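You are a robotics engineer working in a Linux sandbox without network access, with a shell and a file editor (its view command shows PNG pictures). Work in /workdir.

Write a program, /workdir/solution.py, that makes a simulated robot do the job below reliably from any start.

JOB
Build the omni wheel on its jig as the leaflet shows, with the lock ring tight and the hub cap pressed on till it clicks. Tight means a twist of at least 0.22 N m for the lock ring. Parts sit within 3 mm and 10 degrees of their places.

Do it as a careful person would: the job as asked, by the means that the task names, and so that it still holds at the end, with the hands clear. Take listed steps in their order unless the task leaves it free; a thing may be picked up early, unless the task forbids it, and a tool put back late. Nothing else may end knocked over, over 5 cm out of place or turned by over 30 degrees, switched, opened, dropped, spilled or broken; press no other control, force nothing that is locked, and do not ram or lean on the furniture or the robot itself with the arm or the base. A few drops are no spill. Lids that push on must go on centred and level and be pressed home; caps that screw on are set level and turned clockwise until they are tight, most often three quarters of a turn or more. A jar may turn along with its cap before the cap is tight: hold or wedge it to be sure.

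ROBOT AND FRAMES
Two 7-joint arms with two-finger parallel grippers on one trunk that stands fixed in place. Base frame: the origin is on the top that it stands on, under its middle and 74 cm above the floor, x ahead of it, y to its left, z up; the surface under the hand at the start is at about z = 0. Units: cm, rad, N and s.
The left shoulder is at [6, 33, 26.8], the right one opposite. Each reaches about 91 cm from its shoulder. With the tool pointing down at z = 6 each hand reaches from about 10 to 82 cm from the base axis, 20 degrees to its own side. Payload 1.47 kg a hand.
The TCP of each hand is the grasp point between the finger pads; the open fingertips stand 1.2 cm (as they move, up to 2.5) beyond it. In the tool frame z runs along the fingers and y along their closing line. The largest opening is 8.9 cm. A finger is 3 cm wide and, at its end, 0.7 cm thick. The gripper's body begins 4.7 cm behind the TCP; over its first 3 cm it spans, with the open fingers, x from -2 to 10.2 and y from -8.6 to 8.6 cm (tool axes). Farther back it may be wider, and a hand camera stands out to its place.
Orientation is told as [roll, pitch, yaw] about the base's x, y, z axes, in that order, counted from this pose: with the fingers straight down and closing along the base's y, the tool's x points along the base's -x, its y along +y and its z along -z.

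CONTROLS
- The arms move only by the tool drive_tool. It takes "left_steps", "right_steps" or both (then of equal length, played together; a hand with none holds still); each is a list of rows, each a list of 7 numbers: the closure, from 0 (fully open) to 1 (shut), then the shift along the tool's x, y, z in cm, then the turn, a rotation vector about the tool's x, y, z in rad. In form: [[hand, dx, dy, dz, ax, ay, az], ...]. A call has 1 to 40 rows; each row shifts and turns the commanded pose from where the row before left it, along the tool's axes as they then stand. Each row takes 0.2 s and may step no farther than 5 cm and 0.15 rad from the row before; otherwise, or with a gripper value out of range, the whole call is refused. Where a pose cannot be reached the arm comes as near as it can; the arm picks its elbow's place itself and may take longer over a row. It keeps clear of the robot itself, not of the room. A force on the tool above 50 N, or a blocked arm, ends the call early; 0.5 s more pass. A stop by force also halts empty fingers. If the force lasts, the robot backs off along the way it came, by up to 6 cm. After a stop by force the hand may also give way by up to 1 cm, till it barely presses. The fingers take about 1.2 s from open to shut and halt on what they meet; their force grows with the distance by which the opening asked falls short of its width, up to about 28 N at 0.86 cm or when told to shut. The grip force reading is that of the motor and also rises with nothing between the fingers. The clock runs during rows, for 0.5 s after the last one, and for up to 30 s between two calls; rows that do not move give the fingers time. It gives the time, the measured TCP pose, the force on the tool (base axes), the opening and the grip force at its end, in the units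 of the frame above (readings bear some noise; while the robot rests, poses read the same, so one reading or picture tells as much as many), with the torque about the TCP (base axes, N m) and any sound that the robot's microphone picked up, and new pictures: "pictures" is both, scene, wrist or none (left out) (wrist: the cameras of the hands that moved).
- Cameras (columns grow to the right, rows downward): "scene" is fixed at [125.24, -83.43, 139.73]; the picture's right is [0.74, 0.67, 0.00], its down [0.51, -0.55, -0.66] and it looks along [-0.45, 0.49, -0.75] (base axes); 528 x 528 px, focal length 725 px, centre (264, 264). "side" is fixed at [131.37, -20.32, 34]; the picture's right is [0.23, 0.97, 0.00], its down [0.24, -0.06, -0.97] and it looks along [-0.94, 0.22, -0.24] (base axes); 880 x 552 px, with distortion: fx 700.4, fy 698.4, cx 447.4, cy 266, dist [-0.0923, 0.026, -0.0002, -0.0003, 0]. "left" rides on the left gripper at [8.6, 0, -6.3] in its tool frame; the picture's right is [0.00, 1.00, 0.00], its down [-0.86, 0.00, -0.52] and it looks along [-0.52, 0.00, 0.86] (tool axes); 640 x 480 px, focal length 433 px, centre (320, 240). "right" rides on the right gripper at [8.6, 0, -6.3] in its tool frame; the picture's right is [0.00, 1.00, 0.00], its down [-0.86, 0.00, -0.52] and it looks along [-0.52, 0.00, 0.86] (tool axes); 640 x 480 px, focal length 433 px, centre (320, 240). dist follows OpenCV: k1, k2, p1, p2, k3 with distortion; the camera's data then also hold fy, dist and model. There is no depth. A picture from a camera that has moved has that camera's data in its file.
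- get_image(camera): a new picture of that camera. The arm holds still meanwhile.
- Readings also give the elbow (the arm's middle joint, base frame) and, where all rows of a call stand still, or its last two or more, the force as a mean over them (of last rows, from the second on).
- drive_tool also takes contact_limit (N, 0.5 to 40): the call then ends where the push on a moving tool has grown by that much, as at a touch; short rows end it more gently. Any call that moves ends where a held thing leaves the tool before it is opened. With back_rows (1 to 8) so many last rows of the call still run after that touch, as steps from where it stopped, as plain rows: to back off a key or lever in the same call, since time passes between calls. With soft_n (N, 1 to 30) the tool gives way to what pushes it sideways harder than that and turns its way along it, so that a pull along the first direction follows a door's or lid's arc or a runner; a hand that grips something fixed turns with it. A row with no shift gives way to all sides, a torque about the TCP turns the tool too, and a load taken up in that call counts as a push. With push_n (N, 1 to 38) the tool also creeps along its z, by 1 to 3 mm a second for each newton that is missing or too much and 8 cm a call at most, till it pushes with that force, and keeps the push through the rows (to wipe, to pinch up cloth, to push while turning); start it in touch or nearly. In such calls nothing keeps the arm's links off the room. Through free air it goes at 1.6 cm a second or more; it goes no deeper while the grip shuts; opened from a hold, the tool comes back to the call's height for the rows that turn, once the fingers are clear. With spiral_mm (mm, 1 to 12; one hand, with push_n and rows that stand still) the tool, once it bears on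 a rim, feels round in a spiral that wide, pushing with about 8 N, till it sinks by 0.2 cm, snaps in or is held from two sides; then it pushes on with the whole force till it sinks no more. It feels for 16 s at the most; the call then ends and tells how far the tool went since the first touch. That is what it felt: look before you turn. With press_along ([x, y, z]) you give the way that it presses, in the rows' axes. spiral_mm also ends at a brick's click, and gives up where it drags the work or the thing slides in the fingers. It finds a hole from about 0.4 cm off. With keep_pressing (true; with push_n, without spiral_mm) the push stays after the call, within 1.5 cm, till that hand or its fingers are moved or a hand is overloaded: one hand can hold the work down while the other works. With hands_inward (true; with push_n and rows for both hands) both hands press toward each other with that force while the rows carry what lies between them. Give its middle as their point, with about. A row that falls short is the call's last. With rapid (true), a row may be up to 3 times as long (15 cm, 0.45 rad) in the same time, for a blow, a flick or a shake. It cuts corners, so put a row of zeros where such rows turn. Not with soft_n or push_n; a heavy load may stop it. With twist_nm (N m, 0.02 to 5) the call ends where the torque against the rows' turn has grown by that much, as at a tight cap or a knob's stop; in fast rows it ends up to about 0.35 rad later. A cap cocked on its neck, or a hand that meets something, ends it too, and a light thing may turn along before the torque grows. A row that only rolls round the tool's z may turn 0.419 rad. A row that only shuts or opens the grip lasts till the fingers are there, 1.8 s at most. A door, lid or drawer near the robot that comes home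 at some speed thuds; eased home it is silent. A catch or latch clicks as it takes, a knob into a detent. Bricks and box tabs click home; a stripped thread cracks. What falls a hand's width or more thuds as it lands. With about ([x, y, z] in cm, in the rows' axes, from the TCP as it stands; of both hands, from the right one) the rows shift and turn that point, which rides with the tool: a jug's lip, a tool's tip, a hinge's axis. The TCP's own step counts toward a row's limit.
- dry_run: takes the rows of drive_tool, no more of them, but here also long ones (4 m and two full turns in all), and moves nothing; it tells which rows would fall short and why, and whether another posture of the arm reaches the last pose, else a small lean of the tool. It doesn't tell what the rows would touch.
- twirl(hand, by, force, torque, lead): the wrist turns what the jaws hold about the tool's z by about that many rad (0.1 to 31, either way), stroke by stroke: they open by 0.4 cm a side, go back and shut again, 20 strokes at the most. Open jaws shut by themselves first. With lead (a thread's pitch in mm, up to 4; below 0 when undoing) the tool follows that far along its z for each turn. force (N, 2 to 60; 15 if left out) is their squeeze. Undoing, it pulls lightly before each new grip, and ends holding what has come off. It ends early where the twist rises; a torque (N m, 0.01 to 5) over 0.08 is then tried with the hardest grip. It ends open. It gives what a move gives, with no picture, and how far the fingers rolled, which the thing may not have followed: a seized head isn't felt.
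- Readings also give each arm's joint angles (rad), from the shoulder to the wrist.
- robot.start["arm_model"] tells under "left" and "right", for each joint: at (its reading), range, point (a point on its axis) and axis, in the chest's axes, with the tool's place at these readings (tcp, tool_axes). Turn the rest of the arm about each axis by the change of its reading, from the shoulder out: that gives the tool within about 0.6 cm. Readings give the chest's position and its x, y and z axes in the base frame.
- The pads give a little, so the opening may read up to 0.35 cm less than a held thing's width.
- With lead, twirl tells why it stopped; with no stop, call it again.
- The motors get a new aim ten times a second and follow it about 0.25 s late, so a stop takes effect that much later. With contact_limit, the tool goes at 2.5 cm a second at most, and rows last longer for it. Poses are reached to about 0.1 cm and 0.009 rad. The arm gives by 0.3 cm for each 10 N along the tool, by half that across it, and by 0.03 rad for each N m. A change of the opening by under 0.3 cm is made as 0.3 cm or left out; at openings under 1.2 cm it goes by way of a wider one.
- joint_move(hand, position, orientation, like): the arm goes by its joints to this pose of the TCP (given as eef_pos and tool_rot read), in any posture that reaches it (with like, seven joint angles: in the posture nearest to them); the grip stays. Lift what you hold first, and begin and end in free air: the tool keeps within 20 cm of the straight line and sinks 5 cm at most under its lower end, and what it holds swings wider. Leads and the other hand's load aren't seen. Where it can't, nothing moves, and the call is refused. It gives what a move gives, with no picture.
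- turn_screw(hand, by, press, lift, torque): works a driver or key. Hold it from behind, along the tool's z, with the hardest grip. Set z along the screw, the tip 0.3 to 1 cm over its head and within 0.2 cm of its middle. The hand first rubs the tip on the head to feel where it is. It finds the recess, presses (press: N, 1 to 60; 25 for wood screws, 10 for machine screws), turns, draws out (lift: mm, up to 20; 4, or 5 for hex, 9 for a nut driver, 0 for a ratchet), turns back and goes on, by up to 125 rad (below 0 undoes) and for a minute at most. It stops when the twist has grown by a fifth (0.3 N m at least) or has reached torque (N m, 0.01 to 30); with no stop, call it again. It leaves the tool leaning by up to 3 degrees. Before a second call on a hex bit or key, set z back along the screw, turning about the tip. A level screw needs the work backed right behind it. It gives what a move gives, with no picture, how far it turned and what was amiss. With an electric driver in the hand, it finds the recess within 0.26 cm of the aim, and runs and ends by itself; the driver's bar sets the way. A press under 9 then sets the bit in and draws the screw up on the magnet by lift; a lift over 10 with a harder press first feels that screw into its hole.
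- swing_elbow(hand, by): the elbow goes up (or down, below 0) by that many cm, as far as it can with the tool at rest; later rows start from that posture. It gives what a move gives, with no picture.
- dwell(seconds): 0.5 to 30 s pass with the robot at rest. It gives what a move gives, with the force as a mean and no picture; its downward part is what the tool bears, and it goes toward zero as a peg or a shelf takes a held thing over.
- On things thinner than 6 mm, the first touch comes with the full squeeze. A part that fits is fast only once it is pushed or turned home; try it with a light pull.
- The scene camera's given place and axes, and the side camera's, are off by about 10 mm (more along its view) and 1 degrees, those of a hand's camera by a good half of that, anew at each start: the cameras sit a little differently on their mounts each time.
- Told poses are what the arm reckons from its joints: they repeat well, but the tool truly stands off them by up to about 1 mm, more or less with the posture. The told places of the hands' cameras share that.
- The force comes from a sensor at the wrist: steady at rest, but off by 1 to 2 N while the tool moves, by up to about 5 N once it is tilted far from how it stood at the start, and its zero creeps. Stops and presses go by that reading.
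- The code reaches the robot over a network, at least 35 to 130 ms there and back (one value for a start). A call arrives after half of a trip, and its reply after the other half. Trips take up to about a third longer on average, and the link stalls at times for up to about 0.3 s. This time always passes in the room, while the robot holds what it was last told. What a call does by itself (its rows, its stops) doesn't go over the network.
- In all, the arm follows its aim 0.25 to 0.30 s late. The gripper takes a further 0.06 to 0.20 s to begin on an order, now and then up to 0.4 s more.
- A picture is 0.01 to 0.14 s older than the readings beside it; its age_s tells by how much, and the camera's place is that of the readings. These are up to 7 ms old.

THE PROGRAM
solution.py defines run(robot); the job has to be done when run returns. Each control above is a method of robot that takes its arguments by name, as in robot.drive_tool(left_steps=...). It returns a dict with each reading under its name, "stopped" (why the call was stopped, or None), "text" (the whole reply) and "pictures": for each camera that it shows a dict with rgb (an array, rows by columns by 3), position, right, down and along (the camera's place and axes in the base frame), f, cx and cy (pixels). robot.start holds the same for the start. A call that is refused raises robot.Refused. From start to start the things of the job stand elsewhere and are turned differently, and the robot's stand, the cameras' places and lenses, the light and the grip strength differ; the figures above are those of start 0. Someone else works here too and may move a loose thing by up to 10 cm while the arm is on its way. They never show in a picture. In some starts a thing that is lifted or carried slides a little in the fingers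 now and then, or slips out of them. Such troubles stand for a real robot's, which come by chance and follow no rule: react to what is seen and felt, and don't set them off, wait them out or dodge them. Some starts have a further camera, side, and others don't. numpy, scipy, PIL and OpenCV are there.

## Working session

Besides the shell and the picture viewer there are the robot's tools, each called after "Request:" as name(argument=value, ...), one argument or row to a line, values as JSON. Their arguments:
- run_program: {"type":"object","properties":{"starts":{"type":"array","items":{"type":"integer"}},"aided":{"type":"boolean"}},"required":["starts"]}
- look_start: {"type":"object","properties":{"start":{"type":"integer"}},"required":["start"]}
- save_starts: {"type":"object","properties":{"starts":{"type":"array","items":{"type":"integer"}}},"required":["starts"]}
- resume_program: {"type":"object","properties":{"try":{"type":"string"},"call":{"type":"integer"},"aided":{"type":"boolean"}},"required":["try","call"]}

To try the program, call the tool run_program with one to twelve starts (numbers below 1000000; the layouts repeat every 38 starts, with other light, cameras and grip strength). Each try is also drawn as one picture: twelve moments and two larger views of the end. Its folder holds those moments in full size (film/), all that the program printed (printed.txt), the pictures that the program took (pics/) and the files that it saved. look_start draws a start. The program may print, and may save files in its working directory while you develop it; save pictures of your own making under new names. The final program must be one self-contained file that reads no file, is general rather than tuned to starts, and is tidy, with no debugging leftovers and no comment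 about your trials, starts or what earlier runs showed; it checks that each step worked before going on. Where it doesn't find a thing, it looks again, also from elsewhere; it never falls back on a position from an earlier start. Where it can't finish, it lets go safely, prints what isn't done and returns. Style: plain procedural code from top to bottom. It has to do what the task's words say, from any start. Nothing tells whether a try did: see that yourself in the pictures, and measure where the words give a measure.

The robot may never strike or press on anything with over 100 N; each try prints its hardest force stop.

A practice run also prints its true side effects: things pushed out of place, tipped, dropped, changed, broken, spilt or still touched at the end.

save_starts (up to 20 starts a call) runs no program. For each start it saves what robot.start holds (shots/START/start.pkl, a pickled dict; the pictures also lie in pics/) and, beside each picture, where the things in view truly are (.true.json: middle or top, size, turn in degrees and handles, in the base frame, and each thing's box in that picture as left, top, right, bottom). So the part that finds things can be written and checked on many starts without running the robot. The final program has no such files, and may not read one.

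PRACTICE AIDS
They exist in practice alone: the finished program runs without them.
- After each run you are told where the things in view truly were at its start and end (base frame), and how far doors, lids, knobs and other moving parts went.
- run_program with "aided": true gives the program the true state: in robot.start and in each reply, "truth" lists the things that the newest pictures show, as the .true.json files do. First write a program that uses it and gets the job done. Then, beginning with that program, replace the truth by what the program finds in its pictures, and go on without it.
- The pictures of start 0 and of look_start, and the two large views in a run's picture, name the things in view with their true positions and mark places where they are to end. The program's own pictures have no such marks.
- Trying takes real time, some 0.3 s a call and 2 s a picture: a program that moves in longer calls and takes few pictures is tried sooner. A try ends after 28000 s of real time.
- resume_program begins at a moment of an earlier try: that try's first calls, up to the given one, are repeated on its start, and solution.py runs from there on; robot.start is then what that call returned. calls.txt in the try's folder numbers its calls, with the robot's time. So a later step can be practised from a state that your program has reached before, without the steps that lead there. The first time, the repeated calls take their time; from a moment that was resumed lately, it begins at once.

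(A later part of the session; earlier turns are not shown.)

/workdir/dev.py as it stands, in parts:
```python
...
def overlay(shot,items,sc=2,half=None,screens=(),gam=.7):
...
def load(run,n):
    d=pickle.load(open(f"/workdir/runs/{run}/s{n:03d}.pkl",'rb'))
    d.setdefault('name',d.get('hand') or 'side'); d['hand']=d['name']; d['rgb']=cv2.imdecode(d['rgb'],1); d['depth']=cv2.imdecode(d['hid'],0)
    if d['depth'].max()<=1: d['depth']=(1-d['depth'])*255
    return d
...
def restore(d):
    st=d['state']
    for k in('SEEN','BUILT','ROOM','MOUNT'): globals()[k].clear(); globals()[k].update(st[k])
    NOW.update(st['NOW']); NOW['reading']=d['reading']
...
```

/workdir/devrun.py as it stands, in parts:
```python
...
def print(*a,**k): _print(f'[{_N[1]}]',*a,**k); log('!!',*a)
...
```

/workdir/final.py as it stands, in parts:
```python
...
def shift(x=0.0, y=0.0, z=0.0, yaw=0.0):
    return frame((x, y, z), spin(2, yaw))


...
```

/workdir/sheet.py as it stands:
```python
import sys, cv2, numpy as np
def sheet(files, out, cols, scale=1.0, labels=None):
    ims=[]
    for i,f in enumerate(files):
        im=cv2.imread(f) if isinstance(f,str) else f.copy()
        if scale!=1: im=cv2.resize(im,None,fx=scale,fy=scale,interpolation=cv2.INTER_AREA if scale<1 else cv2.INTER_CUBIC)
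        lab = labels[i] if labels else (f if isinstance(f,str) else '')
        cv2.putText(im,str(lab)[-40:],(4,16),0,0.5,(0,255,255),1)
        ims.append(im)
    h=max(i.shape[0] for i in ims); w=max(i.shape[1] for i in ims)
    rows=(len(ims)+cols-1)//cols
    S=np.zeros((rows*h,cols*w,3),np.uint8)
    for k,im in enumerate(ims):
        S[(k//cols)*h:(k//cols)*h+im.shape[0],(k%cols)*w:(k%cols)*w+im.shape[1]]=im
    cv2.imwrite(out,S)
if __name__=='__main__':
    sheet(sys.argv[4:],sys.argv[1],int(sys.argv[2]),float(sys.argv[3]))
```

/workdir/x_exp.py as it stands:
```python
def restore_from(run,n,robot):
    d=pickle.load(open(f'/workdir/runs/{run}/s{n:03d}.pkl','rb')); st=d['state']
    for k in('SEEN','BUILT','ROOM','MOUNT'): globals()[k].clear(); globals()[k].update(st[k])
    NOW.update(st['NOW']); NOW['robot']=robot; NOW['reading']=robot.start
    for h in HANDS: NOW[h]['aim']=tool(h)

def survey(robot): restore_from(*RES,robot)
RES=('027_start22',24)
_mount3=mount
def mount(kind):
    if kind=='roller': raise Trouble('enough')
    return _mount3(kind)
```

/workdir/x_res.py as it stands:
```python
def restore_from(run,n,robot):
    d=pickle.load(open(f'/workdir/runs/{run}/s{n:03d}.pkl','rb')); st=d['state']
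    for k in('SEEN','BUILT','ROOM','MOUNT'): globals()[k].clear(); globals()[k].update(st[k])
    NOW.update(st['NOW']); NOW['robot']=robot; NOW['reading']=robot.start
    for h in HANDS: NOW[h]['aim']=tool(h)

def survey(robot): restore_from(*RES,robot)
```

```bash
cd /workdir; grep -c "leant" runs/034_*/log.txt; grep -h "refused" runs/034_*/log.txt | cut -c1-260; for s in 10 33; do echo == $s; grep -E "=====|!!|examine|plan_grip" runs/034_start$s/log.txt | cut -c1-170; done
```

```text
runs/034_start10/log.txt:0
runs/034_start12/log.txt:0
runs/034_start19/log.txt:0
runs/034_start2/log.txt:0
runs/034_start22/log.txt:0
runs/034_start32/log.txt:0
runs/034_start33/log.txt:0
runs/034_start34/log.txt:0
runs/034_start35/log.txt:0
runs/034_start4/log.txt:0
runs/034_start5/log.txt:0
runs/034_start6/log.txt:0
[45 t=92 r=178] refused right [ 0.66 -0.87  0.02  3.08  0.02  0.93  1.03] [ 0.88 -1.    0.    3.01 -0.12  1.41  2.78] [-0.55  0.2  -0.05  1.8   0.01  1.14 -1.61]
[48 t=96 r=181] refused right [ 0.83 -0.97  0.01  3.03 -0.08  1.29  2.34] [ 0.88 -1.    0.    3.01 -0.12  1.41  2.78] [-0.55  0.2  -0.05  1.8   0.01  1.14 -1.61]
[358 t=574 r=616] refused right [ 0.56 -1.13  0.    3.02 -0.    1.25 -0.96] [ 0.56 -1.31 -0.04  3.06 -0.04  1.39 -2.68] [ 0.39 -0.1   0.01  2.   -0.    1.24 -1.6 ]
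[360 t=577 r=618] refused right [ 0.55 -1.25 -0.02  3.05 -0.01  1.34 -2.12] [ 0.56 -1.31 -0.04  3.06 -0.04  1.39 -2.68] [ 0.39 -0.1   0.01  2.   -0.    1.24 -1.6 ]
[242 t=419 r=519] refused left [0.98 0.75 0.04 1.09 0.24 1.15 0.52] [1.33 1.19 0.02 0.55 0.31 1.16 2.17] [ 1.37 -0.45  0.02  1.75  0.01  1.84 -1.61]
[245 t=423 r=521] refused left [1.25 1.08 0.03 0.69 0.29 1.16 1.75] [1.33 1.19 0.02 0.55 0.31 1.16 2.17] [ 1.37 -0.45  0.02  1.75  0.01  1.84 -1.61]
[245 t=423 r=521] !! roller: joint_move was refused: it found no way there; nothing moved
[294 t=498 r=583] refused left [1.   0.8  0.09 1.09 0.2  1.16 1.87] [1.33 1.19 0.02 0.54 0.32 1.17 2.17] [ 1.37 -0.45  0.02  1.75  0.01  1.85 -1.61]
[354 t=584 r=660] refused left [ 1.01  0.76 -0.02  1.11  0.18  1.27  1.88] [1.33 1.18 0.02 0.56 0.31 1.16 2.17] [ 1.37 -0.45  0.02  1.75  0.01  1.84 -1.62]
[357 t=587 r=663] refused left [1.23 1.07 0.06 0.7  0.23 1.18 2.11] [1.33 1.18 0.02 0.56 0.31 1.16 2.17] [ 1.37 -0.45  0.02  1.75  0.01  1.84 -1.62]
[357 t=587 r=663] !! roller: joint_move was refused: it found no way there; nothing moved
[478 t=750 r=946] refused left [0.64 0.31 0.01 1.39 0.12 1.44 1.82] [1.36 1.07 0.03 0.76 0.12 1.17 2.38] [ 1.59 -0.46  0.01  1.76  0.01  1.84  1.6 ]
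[482 t=756 r=950] refused left [1.2  0.92 0.07 0.88 0.08 1.23 2.28] [1.36 1.07 0.03 0.76 0.12 1.17 2.38] [ 1.59 -0.46  0.01  1.76  0.01  1.84  1.6 ]
[482 t=756 r=950] !! hub cap: joint_move was refused: it found no way there; nothing moved
[498 t=808 r=1006] refused left [0.8  0.6  0.05 1.1  0.1  1.3  1.78] [1.36 1.07 0.03 0.76 0.12 1.17 2.38] [ 1.52 -0.45  0.05  1.75  0.02  1.84  1.57]
[501 t=811 r=1009] refused left [1.2  0.96 0.08 0.84 0.07 1.21 2.25] [1.36 1.07 0.03 0.76 0.12 1.17 2.38] [ 1.52 -0.45  0.05  1.75  0.02  1.84  1.57]
[501 t=811 r=1009] !! hub cap: joint_move was refused: it found no way there; nothing moved
== 10
[51 t=99 r=189] plan_grip hub (12.35 -12.03 0.00 y0.0 t0.0) left lean -0.00 direct True q [ 1.43  0.28 -0.    2.3   0.    0.56 -1.19]
[62 t=122 r=207] plan_grip hub (10.46 -10.43 0.00 y-7.3 t0.0) left lean -0.00 direct True q [ 1.47  0.23  0.    2.37 -0.    0.54 -0.23]
[103 t=212 r=305] mount =========== hub done
[103 t=212 r=306] plan_grip grooved plate (15.53 6.20 0.00 y57.3 t0.0) left lean 0.00 direct True q [ 1.23 -0.1  -0.    2.91 -0.    0.34 -2.48]
[108 t=218 r=311] plan_grip grooved plate (15.29 6.62 0.00 y55.9 t0.0) left lean -0.00 direct True q [ 1.23 -0.12 -0.    2.92 -0.    0.34 -0.41]
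[141 t=267 r=354] mount =========== grooved plate done
[141 t=267 r=356] plan_grip roller (31.61 -50.26 2.35 y0.0 t0.0) right lean -0.00 direct True q [-0.59 -0.14  0.    2.82 -0.    0.46  2.55]
[149 t=281 r=366] plan_grip roller (25.50 -50.98 2.47 y-89.4 t0.0) right lean 0.00 direct True q [-0.74 -0.29 -0.    2.97 -0.    0.47  0.82]
[180 t=323 r=400] mount =========== roller done
[180 t=323 r=401] plan_grip roller (24.36 -43.06 2.35 y0.0 t0.0) right lean -0.30 direct True q [-0.41 -0.3   0.    2.92 -0.16  0.81 -0.28]
[185 t=331 r=409] plan_grip roller (20.73 -43.05 2.33 y-89.3 t0.0) right lean -0.30 direct True q [-0.81 -0.5   0.02  3.07  0.3   0.81  0.53]
[216 t=374 r=444] mount =========== roller done
[216 t=374 r=445] plan_grip roller (20.38 -51.19 2.35 y0.0 t0.0) right lean -0.10 direct True q [-0.88 -0.39  0.03  3.02 -0.12  0.58 -0.75]
[221 t=382 r=453] plan_grip roller (25.63 -43.02 2.29 y90.4 t0.0) right lean -0.10 direct True q [-0.52 -0.45 -0.01  3.07  0.15  0.58  0.91]
[252 t=425 r=483] mount =========== roller done
[252 t=425 r=484] plan_grip roller (20.65 -50.96 2.35 y0.0 t0.0) right lean -0.30 direct True q [-0.8  -0.26  0.06  2.89 -0.27  0.75 -0.52]
[257 t=433 r=490] plan_grip roller (20.85 -51.02 2.46 y-89.1 t0.0) right lean -0.30 direct True q [-0.97 -0.23 -0.03  2.85  0.21  0.79  0.39]
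[289 t=478 r=524] mount =========== roller done
[289 t=478 r=525] plan_grip roller (31.05 -51.04 2.35 y0.0 t0.0) right lean 0.10 direct True q [-0.57 -0.1  -0.03  2.75 -0.11  0.57  2.63]
[293 t=484 r=530] plan_grip roller (30.65 -50.97 2.24 y-89.6 t0.0) right lean -0.10 direct True q [-0.6  -0.12 -0.06  2.78  0.14  0.54  0.78]
[324 t=526 r=569] mount =========== roller done
[324 t=526 r=570] plan_grip roller (30.44 -42.96 2.35 y0.0 t0.0) right lean -0.00 direct True q [-0.39 -0.29  0.    2.97  0.    0.46  2.75]
[328 t=533 r=578] plan_grip roller (30.58 -42.97 2.35 y-89.6 t0.0) right lean 0.00 direct True q [-0.39 -0.29 -0.    2.97 -0.    0.46  1.18]
[364 t=585 r=625] mount =========== roller done
[364 t=585 r=625] plan_grip cover plate (41.35 2.70 0.00 y5.7 t0.0) left lean -0.00 direct True q [ 0.71  0.33  0.    2.26 -0.    0.55 -1.29]
[368 t=592 r=632] plan_grip cover plate (40.53 2.49 0.00 y3.5 t0.0) left lean -0.00 direct True q [ 0.72  0.32 -0.    2.28  0.    0.54 -1.31]
[406 t=653 r=713] mount =========== cover plate done
[406 t=653 r=717] plan_grip lock ring (32.85 -33.65 0.00 y0.0 t0.0) right lean -0.00 direct True q [-0.02 -0.18 -0.    2.96 -0.    0.36  1.55]
[414 t=674 r=736] plan_grip lock ring (32.79 -33.56 0.00 y0.0 t0.0) right lean -0.00 direct True q [-0.02 -0.18  0.    2.96  0.    0.36  1.55]
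[423 t=685 r=744] !! lock ring: the grip is not right
[444 t=718 r=778] examine lock ring mid [ 32.75 -33.47   0.6 ] tilt 1 truth [([32.7, -33.5, 0.6], 0)]
[444 t=718 r=779] plan_grip lock ring (32.75 -33.48 0.00 y70.7 t0.0) left lean 0.00 direct True q [ 1.19  1.21  0.    0.72 -0.    1.21  2.42]
[456 t=748 r=803] plan_grip lock ring (32.77 -33.36 0.00 y0.0 t0.0) left lean -0.00 direct True q [ 1.19  1.2  -0.    0.74  0.    1.2  -1.43]
[528 t=1141 r=1355] mount =========== lock ring done
[528 t=1141 r=1358] plan_grip hub cap (10.54 -52.22 0.00 y0.0 t0.0) right lean -0.20 direct True q [-1.36 -0.34 -0.01  3.03  0.06  0.65  0.15]
[535 t=1155 r=1369] plan_grip hub cap (10.49 -52.78 0.00 y0.0 t0.0) right lean -0.20 direct True q [-1.37 -0.32 -0.01  3.01  0.06  0.65  0.14]
[559 t=1188 r=1397] mount =========== hub cap done
[560 t=1190 r=1397] !! The wheel is built.
== 33
[47 t=96 r=189] plan_grip hub (15.89 8.86 0.00 y0.0 t0.0) left lean -0.00 direct True q [ 1.18 -0.28 -0.    2.98 -0.    0.44 -2.48]
[51 t=104 r=200] plan_grip hub (14.92 8.77 0.00 y7.7 t0.0) left lean -0.00 direct True q [ 1.22 -0.29 -0.    2.99 -0.    0.44 -2.31]
[82 t=144 r=235] mount =========== hub done
[82 t=144 r=235] plan_grip grooved plate (83.70 -50.56 0.00 y17.2 t0.0) right lean 0.50 direct False q [-0.22  1.13 -0.    1.06  0.    0.45  0.  ]
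[96 t=171 r=260] !! grooved plate: it is not where it seemed to be
[96 t=171 r=260] plan_grip grooved plate (-3.30 15.55 0.00 y51.6 t0.0) right lean 0.00 direct True q [ 1.1   0.54  0.66  2.12 -0.54  0.65 -0.33]
[97 t=173 r=273] !! grooved plate: no free way for the right arm
[206 t=316 r=465] plan_grip grooved plate (-4.46 15.34 0.00 y51.6 t0.0) left lean 0.00 direct True q [ 2.93 -0.75 -1.26  3.08 -1.2   0.77 -2.01]
[212 t=327 r=475] plan_grip grooved plate (-4.39 15.79 0.00 y51.6 t0.0) left lean 0.00 direct True q [ 0.26 -0.4   1.58  2.78 -2.26 -0.53  0.36]
[230 t=359 r=512] !! grooved plate: no free way for the left arm
[252 t=425 r=582] plan_grip grooved plate (-4.59 15.85 0.00 y51.6 t0.0) right lean 0.00 direct True q [ 1.13  0.55  0.66  2.1  -0.55  0.66 -0.31]
[267 t=460 r=617] plan_grip grooved plate (-4.63 15.59 0.00 y51.9 t0.0) left lean -0.00 direct True q [ 2.94 -0.76 -1.26  3.08 -1.21  0.78  2.19]
[308 t=534 r=694] mount =========== grooved plate done
[308 t=534 r=694] plan_grip roller (51.45 -14.70 2.35 y0.0 t0.0) left lean -0.00 direct True q [ 0.81  0.86 -0.    1.31  0.    0.98 -2.33]
[315 t=544 r=703] plan_grip roller (54.79 -12.11 2.39 y-57.2 t0.0) left lean 0.00 direct True q [ 0.75  0.88 -0.    1.27  0.    0.99 -0.25]
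[346 t=584 r=739] mount =========== roller done
[346 t=584 r=739] plan_grip roller (55.18 -21.47 2.35 y0.0 t0.0) right lean 0.00 direct True q [ 0.23  0.39  0.    2.1  -0.    0.65  0.23]
[351 t=592 r=745] plan_grip roller (50.60 -24.21 2.25 y-58.6 t0.0) right lean 0.00 direct True q [ 0.19  0.27  0.    2.3  -0.    0.57  1.22]
[388 t=645 r=793] mount =========== roller done
[388 t=645 r=794] plan_grip roller (50.62 -14.89 2.35 y0.0 t0.0) right lean 0.00 direct True q [ 0.39  0.33 -0.    2.2   0.    0.61  0.39]
[392 t=652 r=799] plan_grip roller (50.85 -14.72 2.48 y-59.0 t0.0) right lean 0.00 direct True q [ 0.39  0.34  0.    2.19 -0.    0.62  1.42]
[422 t=689 r=833] mount =========== roller done
[422 t=689 r=833] plan_grip roller (46.01 -17.56 2.35 y0.0 t0.0) right lean 0.00 direct True q [ 0.37  0.2  -0.    2.4   0.    0.54  0.37]
[426 t=696 r=838] plan_grip roller (46.59 -17.34 2.44 y-59.3 t0.0) right lean 0.00 direct True q [ 0.37  0.21  0.    2.38 -0.    0.55  1.4 ]
[456 t=733 r=874] mount =========== roller done
[456 t=733 r=874] plan_grip roller (54.51 -21.68 2.35 y0.0 t0.0) right lean 0.00 direct True q [ 0.23  0.37  0.    2.13 -0.    0.64  0.23]
[460 t=740 r=880] plan_grip roller (55.07 -21.54 2.45 y-59.1 t0.0) right lean 0.00 direct True q [ 0.23  0.39 -0.    2.11  0.    0.65  1.26]
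[491 t=780 r=911] mount =========== roller done
[491 t=780 r=911] plan_grip roller (59.68 -18.61 2.35 y0.0 t0.0) right lean 0.00 direct True q [ 0.26  0.53 -0.    1.88  0.    0.73  0.26]
[495 t=787 r=916] plan_grip roller (59.38 -18.88 2.39 y-58.2 t0.0) right lean 0.00 direct True q [ 0.26  0.52 -0.    1.9   0.    0.73  1.28]
[525 t=825 r=948] mount =========== roller done
[525 t=825 r=949] plan_grip cover plate (18.95 25.49 0.00 y28.6 t0.0) right lean -0.00 direct True q [ 1.35  0.68  0.    1.67 -0.    0.79 -2.29]
[530 t=833 r=954] plan_grip cover plate (19.19 26.21 0.00 y27.0 t0.0) right lean -0.00 direct True q [ 1.35  0.71 -0.    1.63  0.    0.81 -2.26]
[562 t=906 r=1059] mount =========== cover plate done
[562 t=906 r=1060] plan_grip lock ring (42.45 7.24 0.00 y0.0 t0.0) right lean -0.00 direct True q [ 0.83  0.53  0.    1.94 -0.    0.67  1.88]
[566 t=910 r=1063] plan_grip lock ring (42.61 7.08 0.00 y0.0 t0.0) right lean -0.00 direct True q [ 0.83  0.53 -0.    1.94  0.    0.67  1.88]
[636 t=1056 r=1285] mount =========== lock ring done
[636 t=1056 r=1288] plan_grip hub cap (19.29 -24.65 0.00 y0.0 t0.0) left lean 0.00 direct True q [ 1.34  0.66 -0.    1.71  0.    0.77  0.82]
[649 t=1094 r=1325] plan_grip hub cap (19.71 -24.80 0.00 y0.0 t0.0) left lean 0.00 direct True q [ 1.34  0.67 -0.    1.7   0.    0.78  0.81]
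[671 t=1119 r=1346] mount =========== hub cap done
[672 t=1120 r=1347] !! The wheel is built.
```

```bash
cd /workdir; awk -F'[][ ]' '$2>=406 && $2<=528' runs/034_start10/log.txt | cut -c1-240
```

```text
[406 t=653 r=713]   fit judge cover plate [80, 81, 82] (21.57 -25.02 4.56 y92.2 t0.4) 0.83   err -0.03 -0.02 -0.04 yaw 0 
[406 t=653 r=713] judge cover plate True [-0.08 -0.14 -0.04 -0.01  0.   -0.01]
[406 t=653 r=713] mount =========== cover plate done
[406 t=653 r=717] plan_grip lock ring (32.85 -33.65 0.00 y0.0 t0.0) right lean -0.00 direct True q [-0.02 -0.18 -0.    2.96 -0.    0.36  1.55]
[414 t=674 r=734] fit_round lock ring [83] (32.79 -33.56 0.00 y0.0 t0.0) 0.75 mid [ 32.79 -33.56   0.56] tilt 0 truth [([32.8, -33.4, 0.6], 0)] [67.0]
[414 t=674 r=736] plan_grip lock ring (32.79 -33.56 0.00 y0.0 t0.0) right lean -0.00 direct True q [-0.02 -0.18  0.    2.96  0.    0.36  1.55]
[418 t=679 r=739] fit_round lock ring [83, 84] (32.77 -33.48 -0.17 y0.0 t0.0) 0.87 mid [ 32.77 -33.48   0.39] tilt 0 truth [([32.8, -33.4, 0.6], 0)] [67.0]
[418 t=679 r=739]   fit take lock ring [84] (32.76 -33.58 0.00 y0.0 t0.0) 0.59   err -0.04 -0.18 0.00 
[423 t=685 r=744]   fit take lock ring [85] (32.70 -33.61 0.00 y0.0 t0.0) 0.39   err -0.00 -0.11 0.00 
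[423 t=685 r=744] !! lock ring: the grip is not right
[435 t=702 r=760] hunt lock ring 0.78 mid [ 32.77 -33.49   0.47] tilt 1 truth [([32.7, -33.5, 0.6], 0)]
[435 t=702 r=761] hunt lock ring 0.78 mid [ 32.77 -33.48   0.47] tilt 179 truth [([32.7, -33.5, 0.6], 0)]
[435 t=702 r=761] polish lock ring [86, 87, 88] 1.00 mid [ 32.78 -33.48   0.46] tilt 1 truth [([32.7, -33.5, 0.6], 0)]
[435 t=702 r=762] polish lock ring [86, 87, 88] 1.00 mid [ 32.78 -33.48   0.46] tilt 179 truth [([32.7, -33.5, 0.6], 0)]
[444 t=718 r=776] hunt lock ring 0.62 mid [ 32.74 -33.48   0.44] tilt 0 truth [([32.7, -33.5, 0.6], 0)]
[444 t=718 r=777] hunt lock ring 0.62 mid [ 32.75 -33.49   0.45] tilt 180 truth [([32.7, -33.5, 0.6], 0)]
[444 t=718 r=777] polish lock ring [89, 90, 91] 0.96 mid [ 32.75 -33.47   0.42] tilt 1 truth [([32.7, -33.5, 0.6], 0)]
[444 t=718 r=778] polish lock ring [89, 90, 91] 0.96 mid [ 32.75 -33.47   0.42] tilt 179 truth [([32.7, -33.5, 0.6], 0)]
[444 t=718 r=778] examine lock ring mid [ 32.75 -33.47   0.6 ] tilt 1 truth [([32.7, -33.5, 0.6], 0)]
[444 t=718 r=779] plan_grip lock ring (32.75 -33.48 0.00 y70.7 t0.0) left lean 0.00 direct True q [ 1.19  1.21  0.    0.72 -0.    1.21  2.42]
[456 t=748 r=802] fit_round lock ring [92] (32.77 -33.36 0.00 y0.0 t0.0) 0.93 mid [ 32.77 -33.36   0.56] tilt 0 truth [([32.7, -33.5, 0.6], 0)] [67.0]
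[456 t=748 r=803] plan_grip lock ring (32.77 -33.36 0.00 y0.0 t0.0) left lean -0.00 direct True q [ 1.19  1.2  -0.    0.74  0.    1.2  -1.43]
[460 t=757 r=810] fit_round lock ring [92, 93] (32.77 -33.43 -0.10 y0.0 t0.0) 0.85 mid [ 32.77 -33.43   0.46] tilt 0 truth [([32.7, -33.5, 0.6], 0)] [67.0]
[460 t=757 r=810]   fit take lock ring [93] (32.73 -33.49 0.00 y0.0 t0.0) 0.84   err 0.03 0.01 0.00 
[465 t=764 r=816]   fit take lock ring [94] (32.66 -33.50 0.00 y0.0 t0.0) 0.69   err -0.04 -0.10 0.00 
[465 t=764 r=816] seen_in_hand 0.75 ()
[471 t=771 r=824] seen_in_hand 0.80 (0.5967213114754099,)
[471 t=771 r=824] check_load [ 0.01 -0.01 -0.05  0.    0.    0.  ] w 4.56
[471 t=771 r=824]   fit remeasure cover plate [95] (21.52 -25.02 4.60 y92.2 t0.0) 0.80   err -0.08 -0.02 0.00 yaw 0 
[471 t=771 r=824]   fit remeasure cover plate [95] (21.53 -25.02 4.60 y92.2 t0.0) 0.79   err -0.07 -0.02 0.00 yaw 0 
[471 t=771 r=824]   fit remeasure cover plate [95] (21.53 -25.02 4.60 y92.2 t0.0) 0.79   err -0.07 -0.02 0.00 yaw 0 
[471 t=771 r=825]   fit remeasure cover plate [95] (21.52 -25.02 4.60 y92.2 t0.0) 0.80   err -0.08 -0.02 0.00 yaw 0 
[471 t=771 r=825]   fit remeasure cover plate [95] (21.53 -25.02 4.60 y92.2 t0.0) 0.79   err -0.07 -0.02 0.00 yaw 0 
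[474 t=775 r=828] seen_in_hand 0.82 (0.5967213114754099,)
[474 t=775 r=828] check_load [ 0.   -0.01 -0.04  0.    0.    0.  ] w 4.56
[476 t=778 r=833]     drive_tool {'contact_limit': 4} (21.54 -25.06 9.41 y152.2 t0.1) F [-0.6, 0.5, -0.1] T [-0.03, -0.03, 0.0] stopped in row 10 (left hand): touch
[476 t=778 r=833] bring (21.52 -25.02 6.90 y-57.8 t0.0) part (21.45 -25.01 6.84 y-57.8 t0.1) q [ 1.26  0.58  0.06  1.64 -0.04  0.93 -2.29]
[481 t=856 r=957]     twirl {} (21.63 -25.13 8.70 y118.0 t0.9) F [-0.2, 0.3, -0.4] T [-0.03, -0.03, -0.01] fingers rolled: 6.301 | strokes: 7
[485 t=916 r=1043]     twirl {} (21.55 -25.04 8.67 y117.2 t0.7) F [-0.1, 0.3, -0.5] T [-0.04, -0.02, 0.0] fingers rolled: 6.301 | strokes: 6
[489 t=977 r=1136]     twirl {} (21.58 -25.09 8.61 y120.1 t0.5) F [0.0, 0.4, -0.6] T [-0.05, 0.0, 0.0] fingers rolled: 6.301 | strokes: 6
[493 t=1011 r=1186]     twirl {} (21.56 -25.04 8.61 y122.6 t0.3) F [-0.1, 0.3, -0.4] T [-0.02, -0.01, 0.0] fingers rolled: 6.301 | strokes: 3
[497 t=1044 r=1238]     twirl {} (21.54 -25.08 8.67 y127.5 t0.3) F [0.0, 0.4, -0.4] T [-0.05, 0.0, 0.0] fingers rolled: 6.301 | strokes: 3
[501 t=1078 r=1297]     twirl {} (21.57 -25.16 8.64 y112.6 t0.7) F [0.2, 0.4, -0.4] T [-0.04, 0.02, 0.01] fingers rolled: 6.301 | strokes: 3
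[505 t=1105 r=1328]     twirl {} (21.55 -25.11 8.72 y-70.9 t0.4) F [0.2, 0.4, -0.3] T [-0.05, 0.03, 0.0] fingers rolled: 0.175 | strokes: 2 | stopped: the twist at the wrist rose to the torque asked for
[528 t=1141 r=1355]   fit judge lock ring [97, 98, 99] (21.51 -25.01 5.93 y92.2 t0.9) 0.81   err 0.01 -0.01 -0.07 
[528 t=1141 r=1355] judge lock ring True [ 0.01  0.01 -0.07 -0.02  0.    0.  ]
[528 t=1141 r=1355] mount =========== lock ring done
[528 t=1141 r=1358] plan_grip hub cap (10.54 -52.22 0.00 y0.0 t0.0) right lean -0.20 direct True q [-1.36 -0.34 -0.01  3.03  0.06  0.65  0.15]
```

```bash
cd /workdir; awk -F'[][ ]' '$2>=270 && $2<=345' runs/034_start19/log.txt | cut -c1-220; echo; awk -F'[][ ]' '$2>=75 && $2<=125' runs/034_start6/log.txt | cut -c1-220
```

```text
[270 t=459 r=553] seen_in_hand 0.99 (0.7896103896103897,)
[270 t=459 r=553] check_load [ 0.   -0.02  0.03 -0.   -0.   -0.  ] w 2.67
[272 t=461 r=556] bring (22.04 -17.33 5.00 y-120.2 t0.0) part (22.04 -17.32 5.00 y-120.3 t0.2) q [ 0.79 -0.41  0.02  2.91 -0.05  0.84 -0.21]
[274 t=464 r=557] let_go (22.04 -17.32 5.00 y-120.3 t0.2) up 1.00 tool (22.10 -17.30 13.37 y60.3 t11.4)
[284 t=479 r=568]   fit remeasure grooved plate [57, 58, 59] (26.51 -20.04 3.70 y89.7 t0.0) 0.47   err 0.01 -0.04 0.00 yaw -0 
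[284 t=479 r=568]   fit remeasure grooved plate [57, 58, 59] (26.51 -20.04 3.70 y89.8 t0.0) 0.48   err 0.01 -0.04 0.00 yaw -0 
[284 t=479 r=568]   fit remeasure grooved plate [57, 58, 59] (26.51 -20.04 3.70 y89.7 t0.0) 0.47   err 0.01 -0.04 0.00 yaw -0 
[284 t=479 r=568]   fit remeasure grooved plate [57, 58, 59] (26.50 -20.04 3.70 y94.9 t0.0) 0.28   err -0.00 -0.04 0.00 yaw 5 
[284 t=479 r=568]   fit remeasure grooved plate [57, 58, 59] (26.50 -20.05 3.70 y84.4 t0.0) 0.26   err -0.00 -0.05 0.00 yaw -6 
[284 t=479 r=568]   fit judge roller [57, 58, 59] (26.54 -14.85 4.25 y179.0 t0.3) 0.94   err 0.04 0.05 -0.05 yaw 0 
[284 t=479 r=568] judge ('roller', 0) True [-0.01  0.01 -0.05  0.    0.01 -0.01]
[284 t=479 r=568]   fit judge roller [57, 58, 59] (21.95 -17.41 4.24 y-119.5 t0.7) 0.94   err 0.05 -0.01 -0.06 yaw 1 
[284 t=479 r=568] judge ('roller', 1) True [ 0.02 -0.06 -0.06  0.   -0.01  0.01]
[284 t=479 r=568]   fit judge roller [57, 58, 59] (21.99 -22.62 4.30 y-60.3 t0.0) 0.00   err -4.51 2.58 0.00 yaw 31 
[284 t=479 r=568] judge ('roller', 2) False None
[284 t=479 r=568]   fit judge roller [57, 58, 59] (26.48 -25.27 4.24 y-0.7 t0.4) 0.90   err -0.02 -0.07 -0.06 yaw 0 
[284 t=479 r=568] judge ('roller', 3) True [ 0.   -0.04 -0.06 -0.   -0.01 -0.01]
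[284 t=479 r=568]   fit judge roller [57, 58, 59] (31.00 -22.66 4.30 y59.7 t0.0) 0.00   err 4.50 2.54 0.00 yaw -29 
[284 t=479 r=568] judge ('roller', 4) False None
[284 t=479 r=568]   fit judge roller [57, 58, 59] (31.01 -17.40 4.24 y119.5 t0.9) 0.97   err 0.01 -0.00 -0.06 yaw 0 
[284 t=479 r=568] judge ('roller', 5) True [ 0.05 -0.01 -0.06 -0.   -0.02 -0.01]
[284 t=479 r=568] mount =========== roller done
[284 t=479 r=569] plan_grip roller (17.13 -44.02 2.35 y0.0 t0.0) right lean -0.40 direct True q [-0.5  -0.46 -0.04  3.04 -0.27  0.92 -0.33]
[289 t=487 r=575] fit_round roller [60] (17.64 -44.07 2.32 y52.7 t0.0) 0.94 mid [ 17.64 -44.07   2.32] tilt 0 truth [([17.6, -44.0, 2.4], 90)] [89.0]
[289 t=487 r=575] plan_grip roller (17.64 -44.07 2.32 y52.7 t0.0) left lean -0.40 direct True q [1.31 1.25 0.11 0.68 0.25 0.96 2.13]
[294 t=498 r=583] refused left [1.   0.8  0.09 1.09 0.2  1.16 1.87] [1.33 1.19 0.02 0.54 0.32 1.17 2.17] [ 1.37 -0.45  0.02  1.75  0.01  1.85 -1.61]
[301 t=505 r=589] fit_round roller [60, 61] (17.42 -44.02 1.93 y54.6 t0.0) 0.38 mid [ 17.42 -44.02   1.93] tilt 0 truth [([17.6, -44.0, 2.4], 90)] [89.0]
[301 t=505 r=589]   fit take roller [61] (17.45 -44.10 1.93 y55.7 t0.0) 0.58   err -0.15 -0.10 -0.47 yaw 3 
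[306 t=512 r=597]   fit take roller [62] (17.40 -44.35 1.93 y62.5 t0.0) 0.40   err -0.10 -0.35 -0.47 yaw 10 
[306 t=512 r=597] !! roller: the grip is not right
[308 t=516 r=599] plan_grip roller (30.63 -43.98 2.35 y0.0 t0.0) right lean 0.00 direct True q [-0.42 -0.27  0.    2.95  0.    0.46 -0.42]
[314 t=526 r=610] fit_round roller [63] (30.43 -43.73 2.34 y53.1 t0.0) 0.97 mid [ 30.43 -43.73   2.34] tilt 0 truth [([30.4, -43.7, 2.4], 90)] [89.0]
[314 t=526 r=610] plan_grip roller (30.43 -43.73 2.34 y53.1 t0.0) right lean -0.00 direct True q [-0.41 -0.28  0.    2.96  0.    0.46  1.8 ]
[318 t=533 r=615] fit_round roller [63, 64] (30.38 -43.73 2.27 y53.1 t0.0) 0.97 mid [ 30.38 -43.73   2.27] tilt 0 truth [([30.4, -43.7, 2.4], 90)] [89.0]
[318 t=533 r=615]   fit take roller [64] (30.34 -43.77 2.35 y53.0 t0.0) 0.95   err -0.06 -0.07 -0.05 yaw -0 
[323 t=539 r=621]   fit take roller [65] (30.27 -43.73 2.35 y52.9 t0.0) 0.89   err -0.03 -0.03 -0.05 yaw -0 
[323 t=539 r=621] seen_in_hand 0.89 ()
[327 t=544 r=626] seen_in_hand 0.81 (0.71,)
[327 t=544 r=626] check_load [ 0.   -0.02 -0.03 -0.    0.    0.  ] w 2.67
[327 t=544 r=626]   fit remeasure grooved plate [66] (26.48 -20.10 3.70 y89.7 t0.0) 0.44   err -0.02 -0.10 0.00 yaw -0 
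[327 t=544 r=626]   fit remeasure grooved plate [66] (26.48 -19.96 3.70 y91.0 t0.0) 0.30   err -0.02 0.04 0.00 yaw 1 
[327 t=544 r=626]   fit remeasure grooved plate [66] (26.48 -20.10 3.70 y89.7 t0.0) 0.44   err -0.02 -0.10 0.00 yaw -0 
[327 t=544 r=626]   fit remeasure grooved plate [66] (26.47 -19.93 3.70 y95.0 t0.0) 0.20   err -0.03 0.07 0.00 yaw 5 
[327 t=544 r=626]   fit remeasure grooved plate [66] (26.47 -19.92 3.70 y84.0 t0.0) 0.19   err -0.03 0.08 0.00 yaw -6 
[330 t=548 r=631] seen_in_hand 0.78 (0.71,)
[330 t=548 r=631] check_load [-0.    0.01  0.03 -0.    0.    0.  ] w 2.67
[332 t=550 r=634] bring (30.97 -22.72 5.00 y59.7 t0.0) part (30.99 -22.65 4.98 y59.6 t0.2) q [ 0.38 -0.39  0.02  2.94  0.02  0.59  2.48]
[334 t=553 r=636] let_go (30.99 -22.65 4.98 y59.6 t0.2) up 1.00 tool (30.99 -22.77 13.17 y-120.3 t0.1)
[344 t=566 r=646]   fit remeasure grooved plate [68, 69, 70] (26.51 -20.01 3.70 y89.9 t0.0) 0.44   err 0.01 -0.01 0.00 yaw -0 
[344 t=566 r=646]   fit remeasure grooved plate [68, 69, 70] (26.51 -20.01 3.70 y89.9 t0.0) 0.44   err 0.01 -0.01 0.00 yaw -0 
[344 t=566 r=646]   fit remeasure grooved plate [68, 69, 70] (26.52 -20.02 3.70 y89.8 t0.0) 0.44   err 0.02 -0.02 0.00 yaw -0 
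[344 t=566 r=646]   fit remeasure grooved plate [68, 69, 70] (26.52 -20.01 3.70 y95.4 t0.0) 0.24   err 0.02 -0.01 0.00 yaw 5 
[344 t=566 r=646]   fit remeasure grooved plate [68, 69, 70] (26.53 -20.04 3.70 y84.9 t0.0) 0.24   err 0.03 -0.04 0.00 yaw -5 
[344 t=566 r=646]   fit judge roller [68, 69, 70] (26.53 -14.84 4.27 y179.0 t0.9) 0.89   err 0.03 0.06 -0.03 yaw -0 
[344 t=566 r=646] judge ('roller', 0) True [-0.    0.03 -0.03  0.    0.02 -0.02]
[344 t=566 r=646]   fit judge roller [68, 69, 70] (21.94 -17.41 4.26 y-119.4 t0.5) 0.90   err 0.04 -0.01 -0.04 yaw 1 
[344 t=566 r=646] judge ('roller', 1) True [ 0.05 -0.06 -0.04 -0.   -0.01  0.01]
[344 t=566 r=646]   fit judge roller [68, 69, 70] (22.01 -22.60 4.30 y-60.1 t0.0) 0.00   err -4.49 2.60 0.00 yaw 31 
[344 t=566 r=646] judge ('roller', 2) False None
[344 t=566 r=646]   fit judge roller [68, 69, 70] (26.48 -25.27 4.25 y-1.0 t0.2) 0.85   err -0.02 -0.07 -0.05 yaw -0 
[344 t=566 r=646] judge ('roller', 3) True [-0.02 -0.06 -0.05 -0.   -0.   -0.02]
[344 t=566 r=646]   fit judge roller [68, 69, 70] (31.06 -22.60 4.27 y59.8 t0.2) 0.91   err 0.06 -0.00 -0.03 yaw -0 
[344 t=566 r=646] judge ('roller', 4) True [ 0.04 -0.03 -0.03 -0.   -0.   -0.  ]
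[344 t=566 r=646]   fit judge roller [68, 69, 70] (30.99 -17.40 4.26 y118.9 t0.7) 0.87   err -0.01 0.00 -0.04 yaw -0 
[344 t=566 r=646] judge ('roller', 5) True [ 0.04  0.02 -0.04 -0.    0.01 -0.02]
[344 t=566 r=646] mount =========== roller done
[344 t=566 r=647] plan_grip roller (17.38 -44.14 2.35 y0.0 t0.0) right lean -0.40 direct True q [-0.5  -0.44 -0.04  3.03 -0.27  0.92 -0.33]

[80 t=147 r=218]   fit judge hub [16, 17, 18] (26.50 -15.10 2.40 y89.3 t0.3) 0.77   err -0.00 -0.10 -0.10 yaw -1 
[80 t=147 r=218] judge hub True [ 0.01 -0.01 -0.1   0.    0.01 -0.01]
[80 t=147 r=218] mount =========== hub done
[80 t=147 r=221] !! grooved plate: no hand reaches it
[80 t=147 r=221] plan_grip grooved plate (11.14 14.77 0.00 y51.6 t0.0) right lean -0.00 direct True q [ 1.46  0.39 -0.    2.2   0.    0.55  2.13]
[95 t=185 r=255] fit_round grooved plate [19] (10.37 13.91 0.00 y50.6 t0.0) 0.86 mid [10.37 13.91  0.45] tilt 0 truth [([10.3, 13.9, 0.5], 0)] [111.0]
[95 t=185 r=256] plan_grip grooved plate (10.37 13.91 0.00 y50.6 t0.0) right lean 0.00 direct True q [ 1.48  0.37 -0.    2.24  0.    0.53  1.12]
[99 t=190 r=261] fit_round grooved plate [19, 20] (10.38 13.90 0.04 y50.6 t0.0) 0.39 mid [10.38 13.9   0.49] tilt 0 truth [([14.7, 6.9, 0.5], 0)] [114.0]
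[99 t=190 r=261]   fit take grooved plate [20] (10.47 14.32 0.00 y50.6 t0.0) 0.02   err -4.23 7.42 0.00 yaw -3 
[99 t=190 r=262] !! grooved plate: it has been moved
[101 t=194 r=265] plan_grip grooved plate (15.02 7.01 0.00 y51.6 t0.0) right lean 0.00 direct True q [ 1.35  0.22 -0.    2.47  0.    0.45  0.97]
[105 t=198 r=271] fit_round grooved plate [21] (14.79 6.96 0.00 y53.8 t0.0) 0.81 mid [14.79  6.96  0.45] tilt 0 truth [([14.7, 6.9, 0.5], 0)] [114.0]
[105 t=198 r=272] plan_grip grooved plate (14.79 6.96 0.00 y53.8 t0.0) right lean 0.00 direct True q [ 1.35  0.22 -0.    2.47  0.    0.45 -0.11]
[109 t=204 r=276] fit_round grooved plate [21, 22] (14.74 6.97 -0.03 y53.7 t0.0) 0.72 mid [14.74  6.97  0.42] tilt 0 truth [([14.7, 6.9, 0.5], 0)] [114.0]
[109 t=204 r=276]   fit take grooved plate [22] (14.71 6.99 0.00 y53.7 t0.0) 0.83   err 0.01 0.09 0.00 yaw -0 
[114 t=210 r=282]   fit take grooved plate [23] (14.59 7.14 0.00 y53.5 t0.0) 0.59   err -0.01 0.14 0.00 yaw -1 
[114 t=210 r=282] seen_in_hand 0.78 ()
[118 t=214 r=287] seen_in_hand 0.84 (0.6247619047619049,)
[118 t=214 r=287] check_load [-0.01  0.03 -0.01  0.    0.   -0.  ] w 6.79
[118 t=214 r=287]   fit remeasure hub [24] (26.49 -14.84 2.50 y89.3 t0.0) 0.95   err -0.01 0.16 0.00 yaw -1 
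[118 t=214 r=288]   fit remeasure hub [24] (26.49 -14.84 2.50 y89.4 t0.0) 0.95   err -0.01 0.16 0.00 yaw -1 
[118 t=214 r=288]   fit remeasure hub [24] (26.49 -14.84 2.50 y89.2 t0.0) 0.95   err -0.01 0.16 0.00 yaw -1 
[118 t=214 r=288]   fit remeasure hub [24] (26.49 -14.84 2.50 y89.5 t0.0) 0.94   err -0.01 0.16 0.00 yaw -0 
[118 t=214 r=288]   fit remeasure hub [24] (26.49 -14.84 2.50 y89.1 t0.0) 0.95   err -0.01 0.16 0.00 yaw -1 
[121 t=218 r=291] seen_in_hand 0.84 (0.6247619047619049,)
[121 t=218 r=291] check_load [-0.    0.01 -0.01  0.    0.   -0.  ] w 6.79
[123 t=224 r=297]     drive_tool {'contact_limit': 4} (26.51 -14.87 5.80 y59.5 t0.2) F [-0.5, -0.4, 0.3] T [0.05, -0.03, 0.01] stopped in row 22 (right hand): touch
[123 t=224 r=297] bring (26.49 -14.84 3.70 y29.3 t0.0) part (26.48 -14.77 3.70 y29.3 t0.3) q [ 0.71 -0.31  0.02  2.93  0.01  0.53 -0.32]
[125 t=226 r=300] let_go (26.48 -14.77 3.70 y29.3 t0.3) up 1.00 tool (26.44 -14.92 11.79 y59.5 t0.3)
```

```bash
cd /workdir; cat dev.py; cat ed.py; cat res.sh; cat x_slip.py
```

```text
import glob,pickle,json
for _f in sorted(glob.glob('/workdir/src/*.py')): exec(compile(open(_f).read(),_f,'exec'))
from sheet import sheet
np.set_printoptions(precision=3,suppress=True,linewidth=170)
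def old_shot(pic,hand,width=8.88):
    cam=frame(pic['position'],Rotation.from_matrix(np.c_[pic['right'],pic['down'],pic['along']]).as_matrix())
    s=dict(rgb=pic['rgb'],camera=cam,hand=hand,focal=np.array([pic['f'],pic.get('fy',pic['f'])]),centre=np.array([pic['cx'],pic['cy']])-.5,dist=pic.get('dist',[0,0]))
    s['hidden']=np.zeros(pic['rgb'].shape[:2],np.uint8)
    if hand: s['hidden'][320:,:175]=1; s['hidden'][320:,480:]=1
    return s
def overlay(shot,items,sc=2,half=None,screens=(),gam=.7):
    im=cv2.resize(((shot['rgb'][:,:,::-1]/255.)**gam*280).clip(0,255).astype(np.uint8),None,fx=sc,fy=sc,interpolation=cv2.INTER_CUBIC)
    for kind,pose in items:
        p,n,t,f=edges(shot,kind,pose,2.5,screens)
        if len(p)==0: continue
        uv=project(shot,apply(pose,p))
        for a,b,ok in zip(uv,t,f):
            cv2.circle(im,tuple((((a+.5)*sc-.5)*16).astype(int)),14,(0,255,255) if ok and np.linalg.norm(a-b)<1.2 else (255,0,255),-1,cv2.LINE_AA,4)
    if half:
        u,v=(project(shot,apply(items[0][1],[[0,0,1.]]))[0]*sc); im=cv2.getRectSubPix(im,(int(2*half*sc),)*2,(float(u),float(v)))
    return im
def load(run,n):
    d=pickle.load(open(f"/workdir/runs/{run}/s{n:03d}.pkl",'rb'))
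    d.setdefault('name',d.get('hand') or 'side'); d['hand']=d['name']; d['rgb']=cv2.imdecode(d['rgb'],1); d['depth']=cv2.imdecode(d['hid'],0)
    if d['depth'].max()<=1: d['depth']=(1-d['depth'])*255
    return d
def tool_of(d,h=None):
    h=h or d['hand']; r=d['reading']
    return frame(r[h+'_eef_pos'],Rotation.from_euler('xyz',r[h+'_tool_rot']).as_matrix())@DOWN
def start(n):
    st=pickle.load(open(f'/workdir/shots/{n}/start.pkl','rb')); NOW['reading']=st
    for h in HANDS: NOW[h]={'closure':0,'load':None}
    for h in MOUNT: MOUNT[h]=np.zeros(6)
    return st
def things(n):
    T={}
    for f in glob.glob(f'/workdir/shots/{n}/pics/*.true.json'):
        for t in json.load(open(f))['things']: T[(t['name'],tuple(t['centre']))]=t
    return list(T.values())
def restore(d):
    st=d['state']
    for k in('SEEN','BUILT','ROOM','MOUNT'): globals()[k].clear(); globals()[k].update(st[k])
    NOW.update(st['NOW']); NOW['reading']=d['reading']
V=lambda p:between(np.eye(4),p)
def P4(p): return '(%.2f %.2f %.2f y%.1f t%.1f)'%(*p[:3,3],np.degrees(heading(p)),np.degrees(np.arccos(np.clip(abs(p[2,2]),0,1))))
def tp(d,kind,near=None):
    T=[t for t in d['reading'].get('truth',[]) if t['name']=={'hub':'wheel hub'}.get(kind,kind)]
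    if not T: return None
    t=min(T,key=lambda t:np.hypot(t['centre'][0]-near[0],t['centre'][1]-near[1])) if near is not None else T[0]
    return shift(*t['centre'][:2],t['centre'][2] if kind=='roller' else t['foot_top_z'][0],np.radians(t['yaw']+90*(kind=='roller')))
def sub(f,a,b):
    f=f if '/' in f or f.endswith('.py') else [x for x in __import__('glob').glob('/workdir/src/*.py') if x.split('/')[-1][0]==f][0]
    s=open(f).read(); assert s.count(a)==1,(f,s.count(a),a); open(f,'w').write(s.replace(a,b))
def swap(f,name,new):
    """replace a top-level function"""
    import re
    f=[x for x in __import__('glob').glob('/workdir/src/*.py') if x.split('/')[-1][0]==f][0]
    s=open(f).read(); m=re.search(r'^def '+name+r'\(.*?(?=^\S|\Z)',s[:],re.S|re.M)
    i=s.index('def '+name+'(') if s.startswith('def '+name+'(') else s.index('\ndef '+name+'(')+1
    m=re.compile(r'\n\n\n(?=\S)|\Z').search(s,i)
    t=s[m.start():]
    open(f,'w').write(s[:i]+new.strip('\n')+(t if t else '\n') if new.strip() else s[:i].rstrip('\n')+(t if t else '\n'))
#!/bin/bash
# res.sh run shot stopkind [extra]
cd /workdir
(cat x_res.py; echo "RES=('$1',$2)
_mount3=mount
def mount(kind):
    if kind=='$3': raise Trouble('enough')
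    return _mount3(kind)"; [ -n "$4" ] && cat $4) > x_exp.py; python3 build.py x_exp.py
python3 -c "import pickle; print('call',pickle.load(open('/workdir/runs/$1/s%03d.pkl'%$2,'rb'))['call'])"
_bring2=bring; _mount2=mount; _DONE=set(); _D={}
def _dice():
    if not _D:
        s=NOW['robot'].start; _D['d']=np.random.default_rng(SALT+int(abs(s['left_eef_pos'][0]*1000+s['right_eef_pos'][1]*77)))
        d=_D['d']; _D['lie']=d.uniform()<LIE; _D['kinds']={k for k,p in CHANCE.items() if d.uniform()<p and not (k=='lock ring' and _D['lie'])}; _D['roller']=d.integers(6)
    return _D['d']
def bring(hand):
    kind=NOW[hand]['load'][0]; dice=_dice()
    if kind in _DONE or kind not in _D['kinds'] or kind=='roller' and count(kind)!=_D['roller']: return _bring2(hand)
    _DONE.add(kind); furnish(); hold=np.linalg.inv(NOW[hand]['load'][1])
    for k in range(60):
        a=dice.uniform(0,6.28); r=dice.uniform(0,0.8) if dice.uniform()<0.3 else dice.uniform(1,9)
        aim=BUILT['jig'][1][:2,3]+r*np.array([np.cos(a),np.sin(a)])
        target=shift(*aim,dice.uniform(9.5,12),dice.uniform(0,6.28))
        fast=r>1 and dice.uniform()<0.4; way=dice.uniform(0,6.28); step=np.array([np.cos(way),np.sin(way),0])*(2.5 if fast else 0.05)
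        c,q=posture(hand,[shift(*(step*j))@target@hold for j in (-3,0,1)],hand_balls(8,NOW[hand]['load']),(),0)
        if q is not None and c<3: break
    else: return _bring2(hand)
    travel(hand,q)
    s=tool(hand)[:3,:3].T@step; c=max(0.0,1-(opening(hand)+1.5)/OPEN)
    rows=[[NOW[hand]['closure'] if j<0 else c,*map(float,s),0,0,0] for j in range(4)]
    NOW[hand]['closure']=c
    with contextlib.suppress(Trouble): drive(hand,rows)
    NOW[hand]['aim']=tool(hand); order('dwell',seconds=1)
    raise Trouble('INJECTED r=%.1f fast=%s'%(r,fast))
def mount(kind):
    _dice()
    if kind=='lock ring' and _D['lie'] and 'lie' not in _DONE and SEEN[kind]:
        _DONE.add('lie'); p=max(SEEN[kind],key=lambda s:s[0])[1]; remember(kind,turned_over(kind,p)); print('LIE')
    return _mount2(kind)
SALT=0; LIE=0.35; CHANCE={'hub':0.8,'grooved plate':0.9,'roller':0.3,'cover plate':0.8,'lock ring':0.8,'hub cap':0.6}
```

```bash
cd /workdir; cat > t20.py <<'EOF'
from dev import *
ims=[]
for n,p in ((83,(32.79,-33.56)),(84,(32.76,-33.58)),(85,(32.70,-33.61)),(94,(32.66,-33.5))):
    d=load('034_start10',n); restore(d); print(n,d['name'],d['mount']*[1,1,1,57,57,57])
    ims.append(cv2.resize(overlay(d,[('lock ring',shift(*p))],2,130),(520,520)))
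cv2.imwrite('pics/o.png',np.vstack([np.hstack(ims[:2]),np.hstack(ims[2:])]))
EOF
python3 t20.py; grep calibrate runs/034_start10/log.txt
```

```text
83 right [-0.352  0.273  0.273  0.06  -0.121 -0.64 ]
84 right [-0.352  0.273  0.273  0.06  -0.121 -0.64 ]
85 right [-0.352  0.273  0.273  0.06  -0.121 -0.64 ]
94 left [-0.67  -0.716 -0.327 -0.308 -0.09   0.635]
[21 t=48 r=121]   fit calibrate jig [2, 3, 4, 5] (21.52 -25.02 -0.00 y90.0 t0.2) 0.85  [-0.67 -0.72 -0.33 -0.31 -0.09  0.63]
[51 t=99 r=184]   fit calibrate jig [7, 8, 9, 10] (21.54 -25.08 -0.05 y90.1 t0.1) 0.95  [-0.35  0.27  0.27  0.06 -0.12 -0.64]
```

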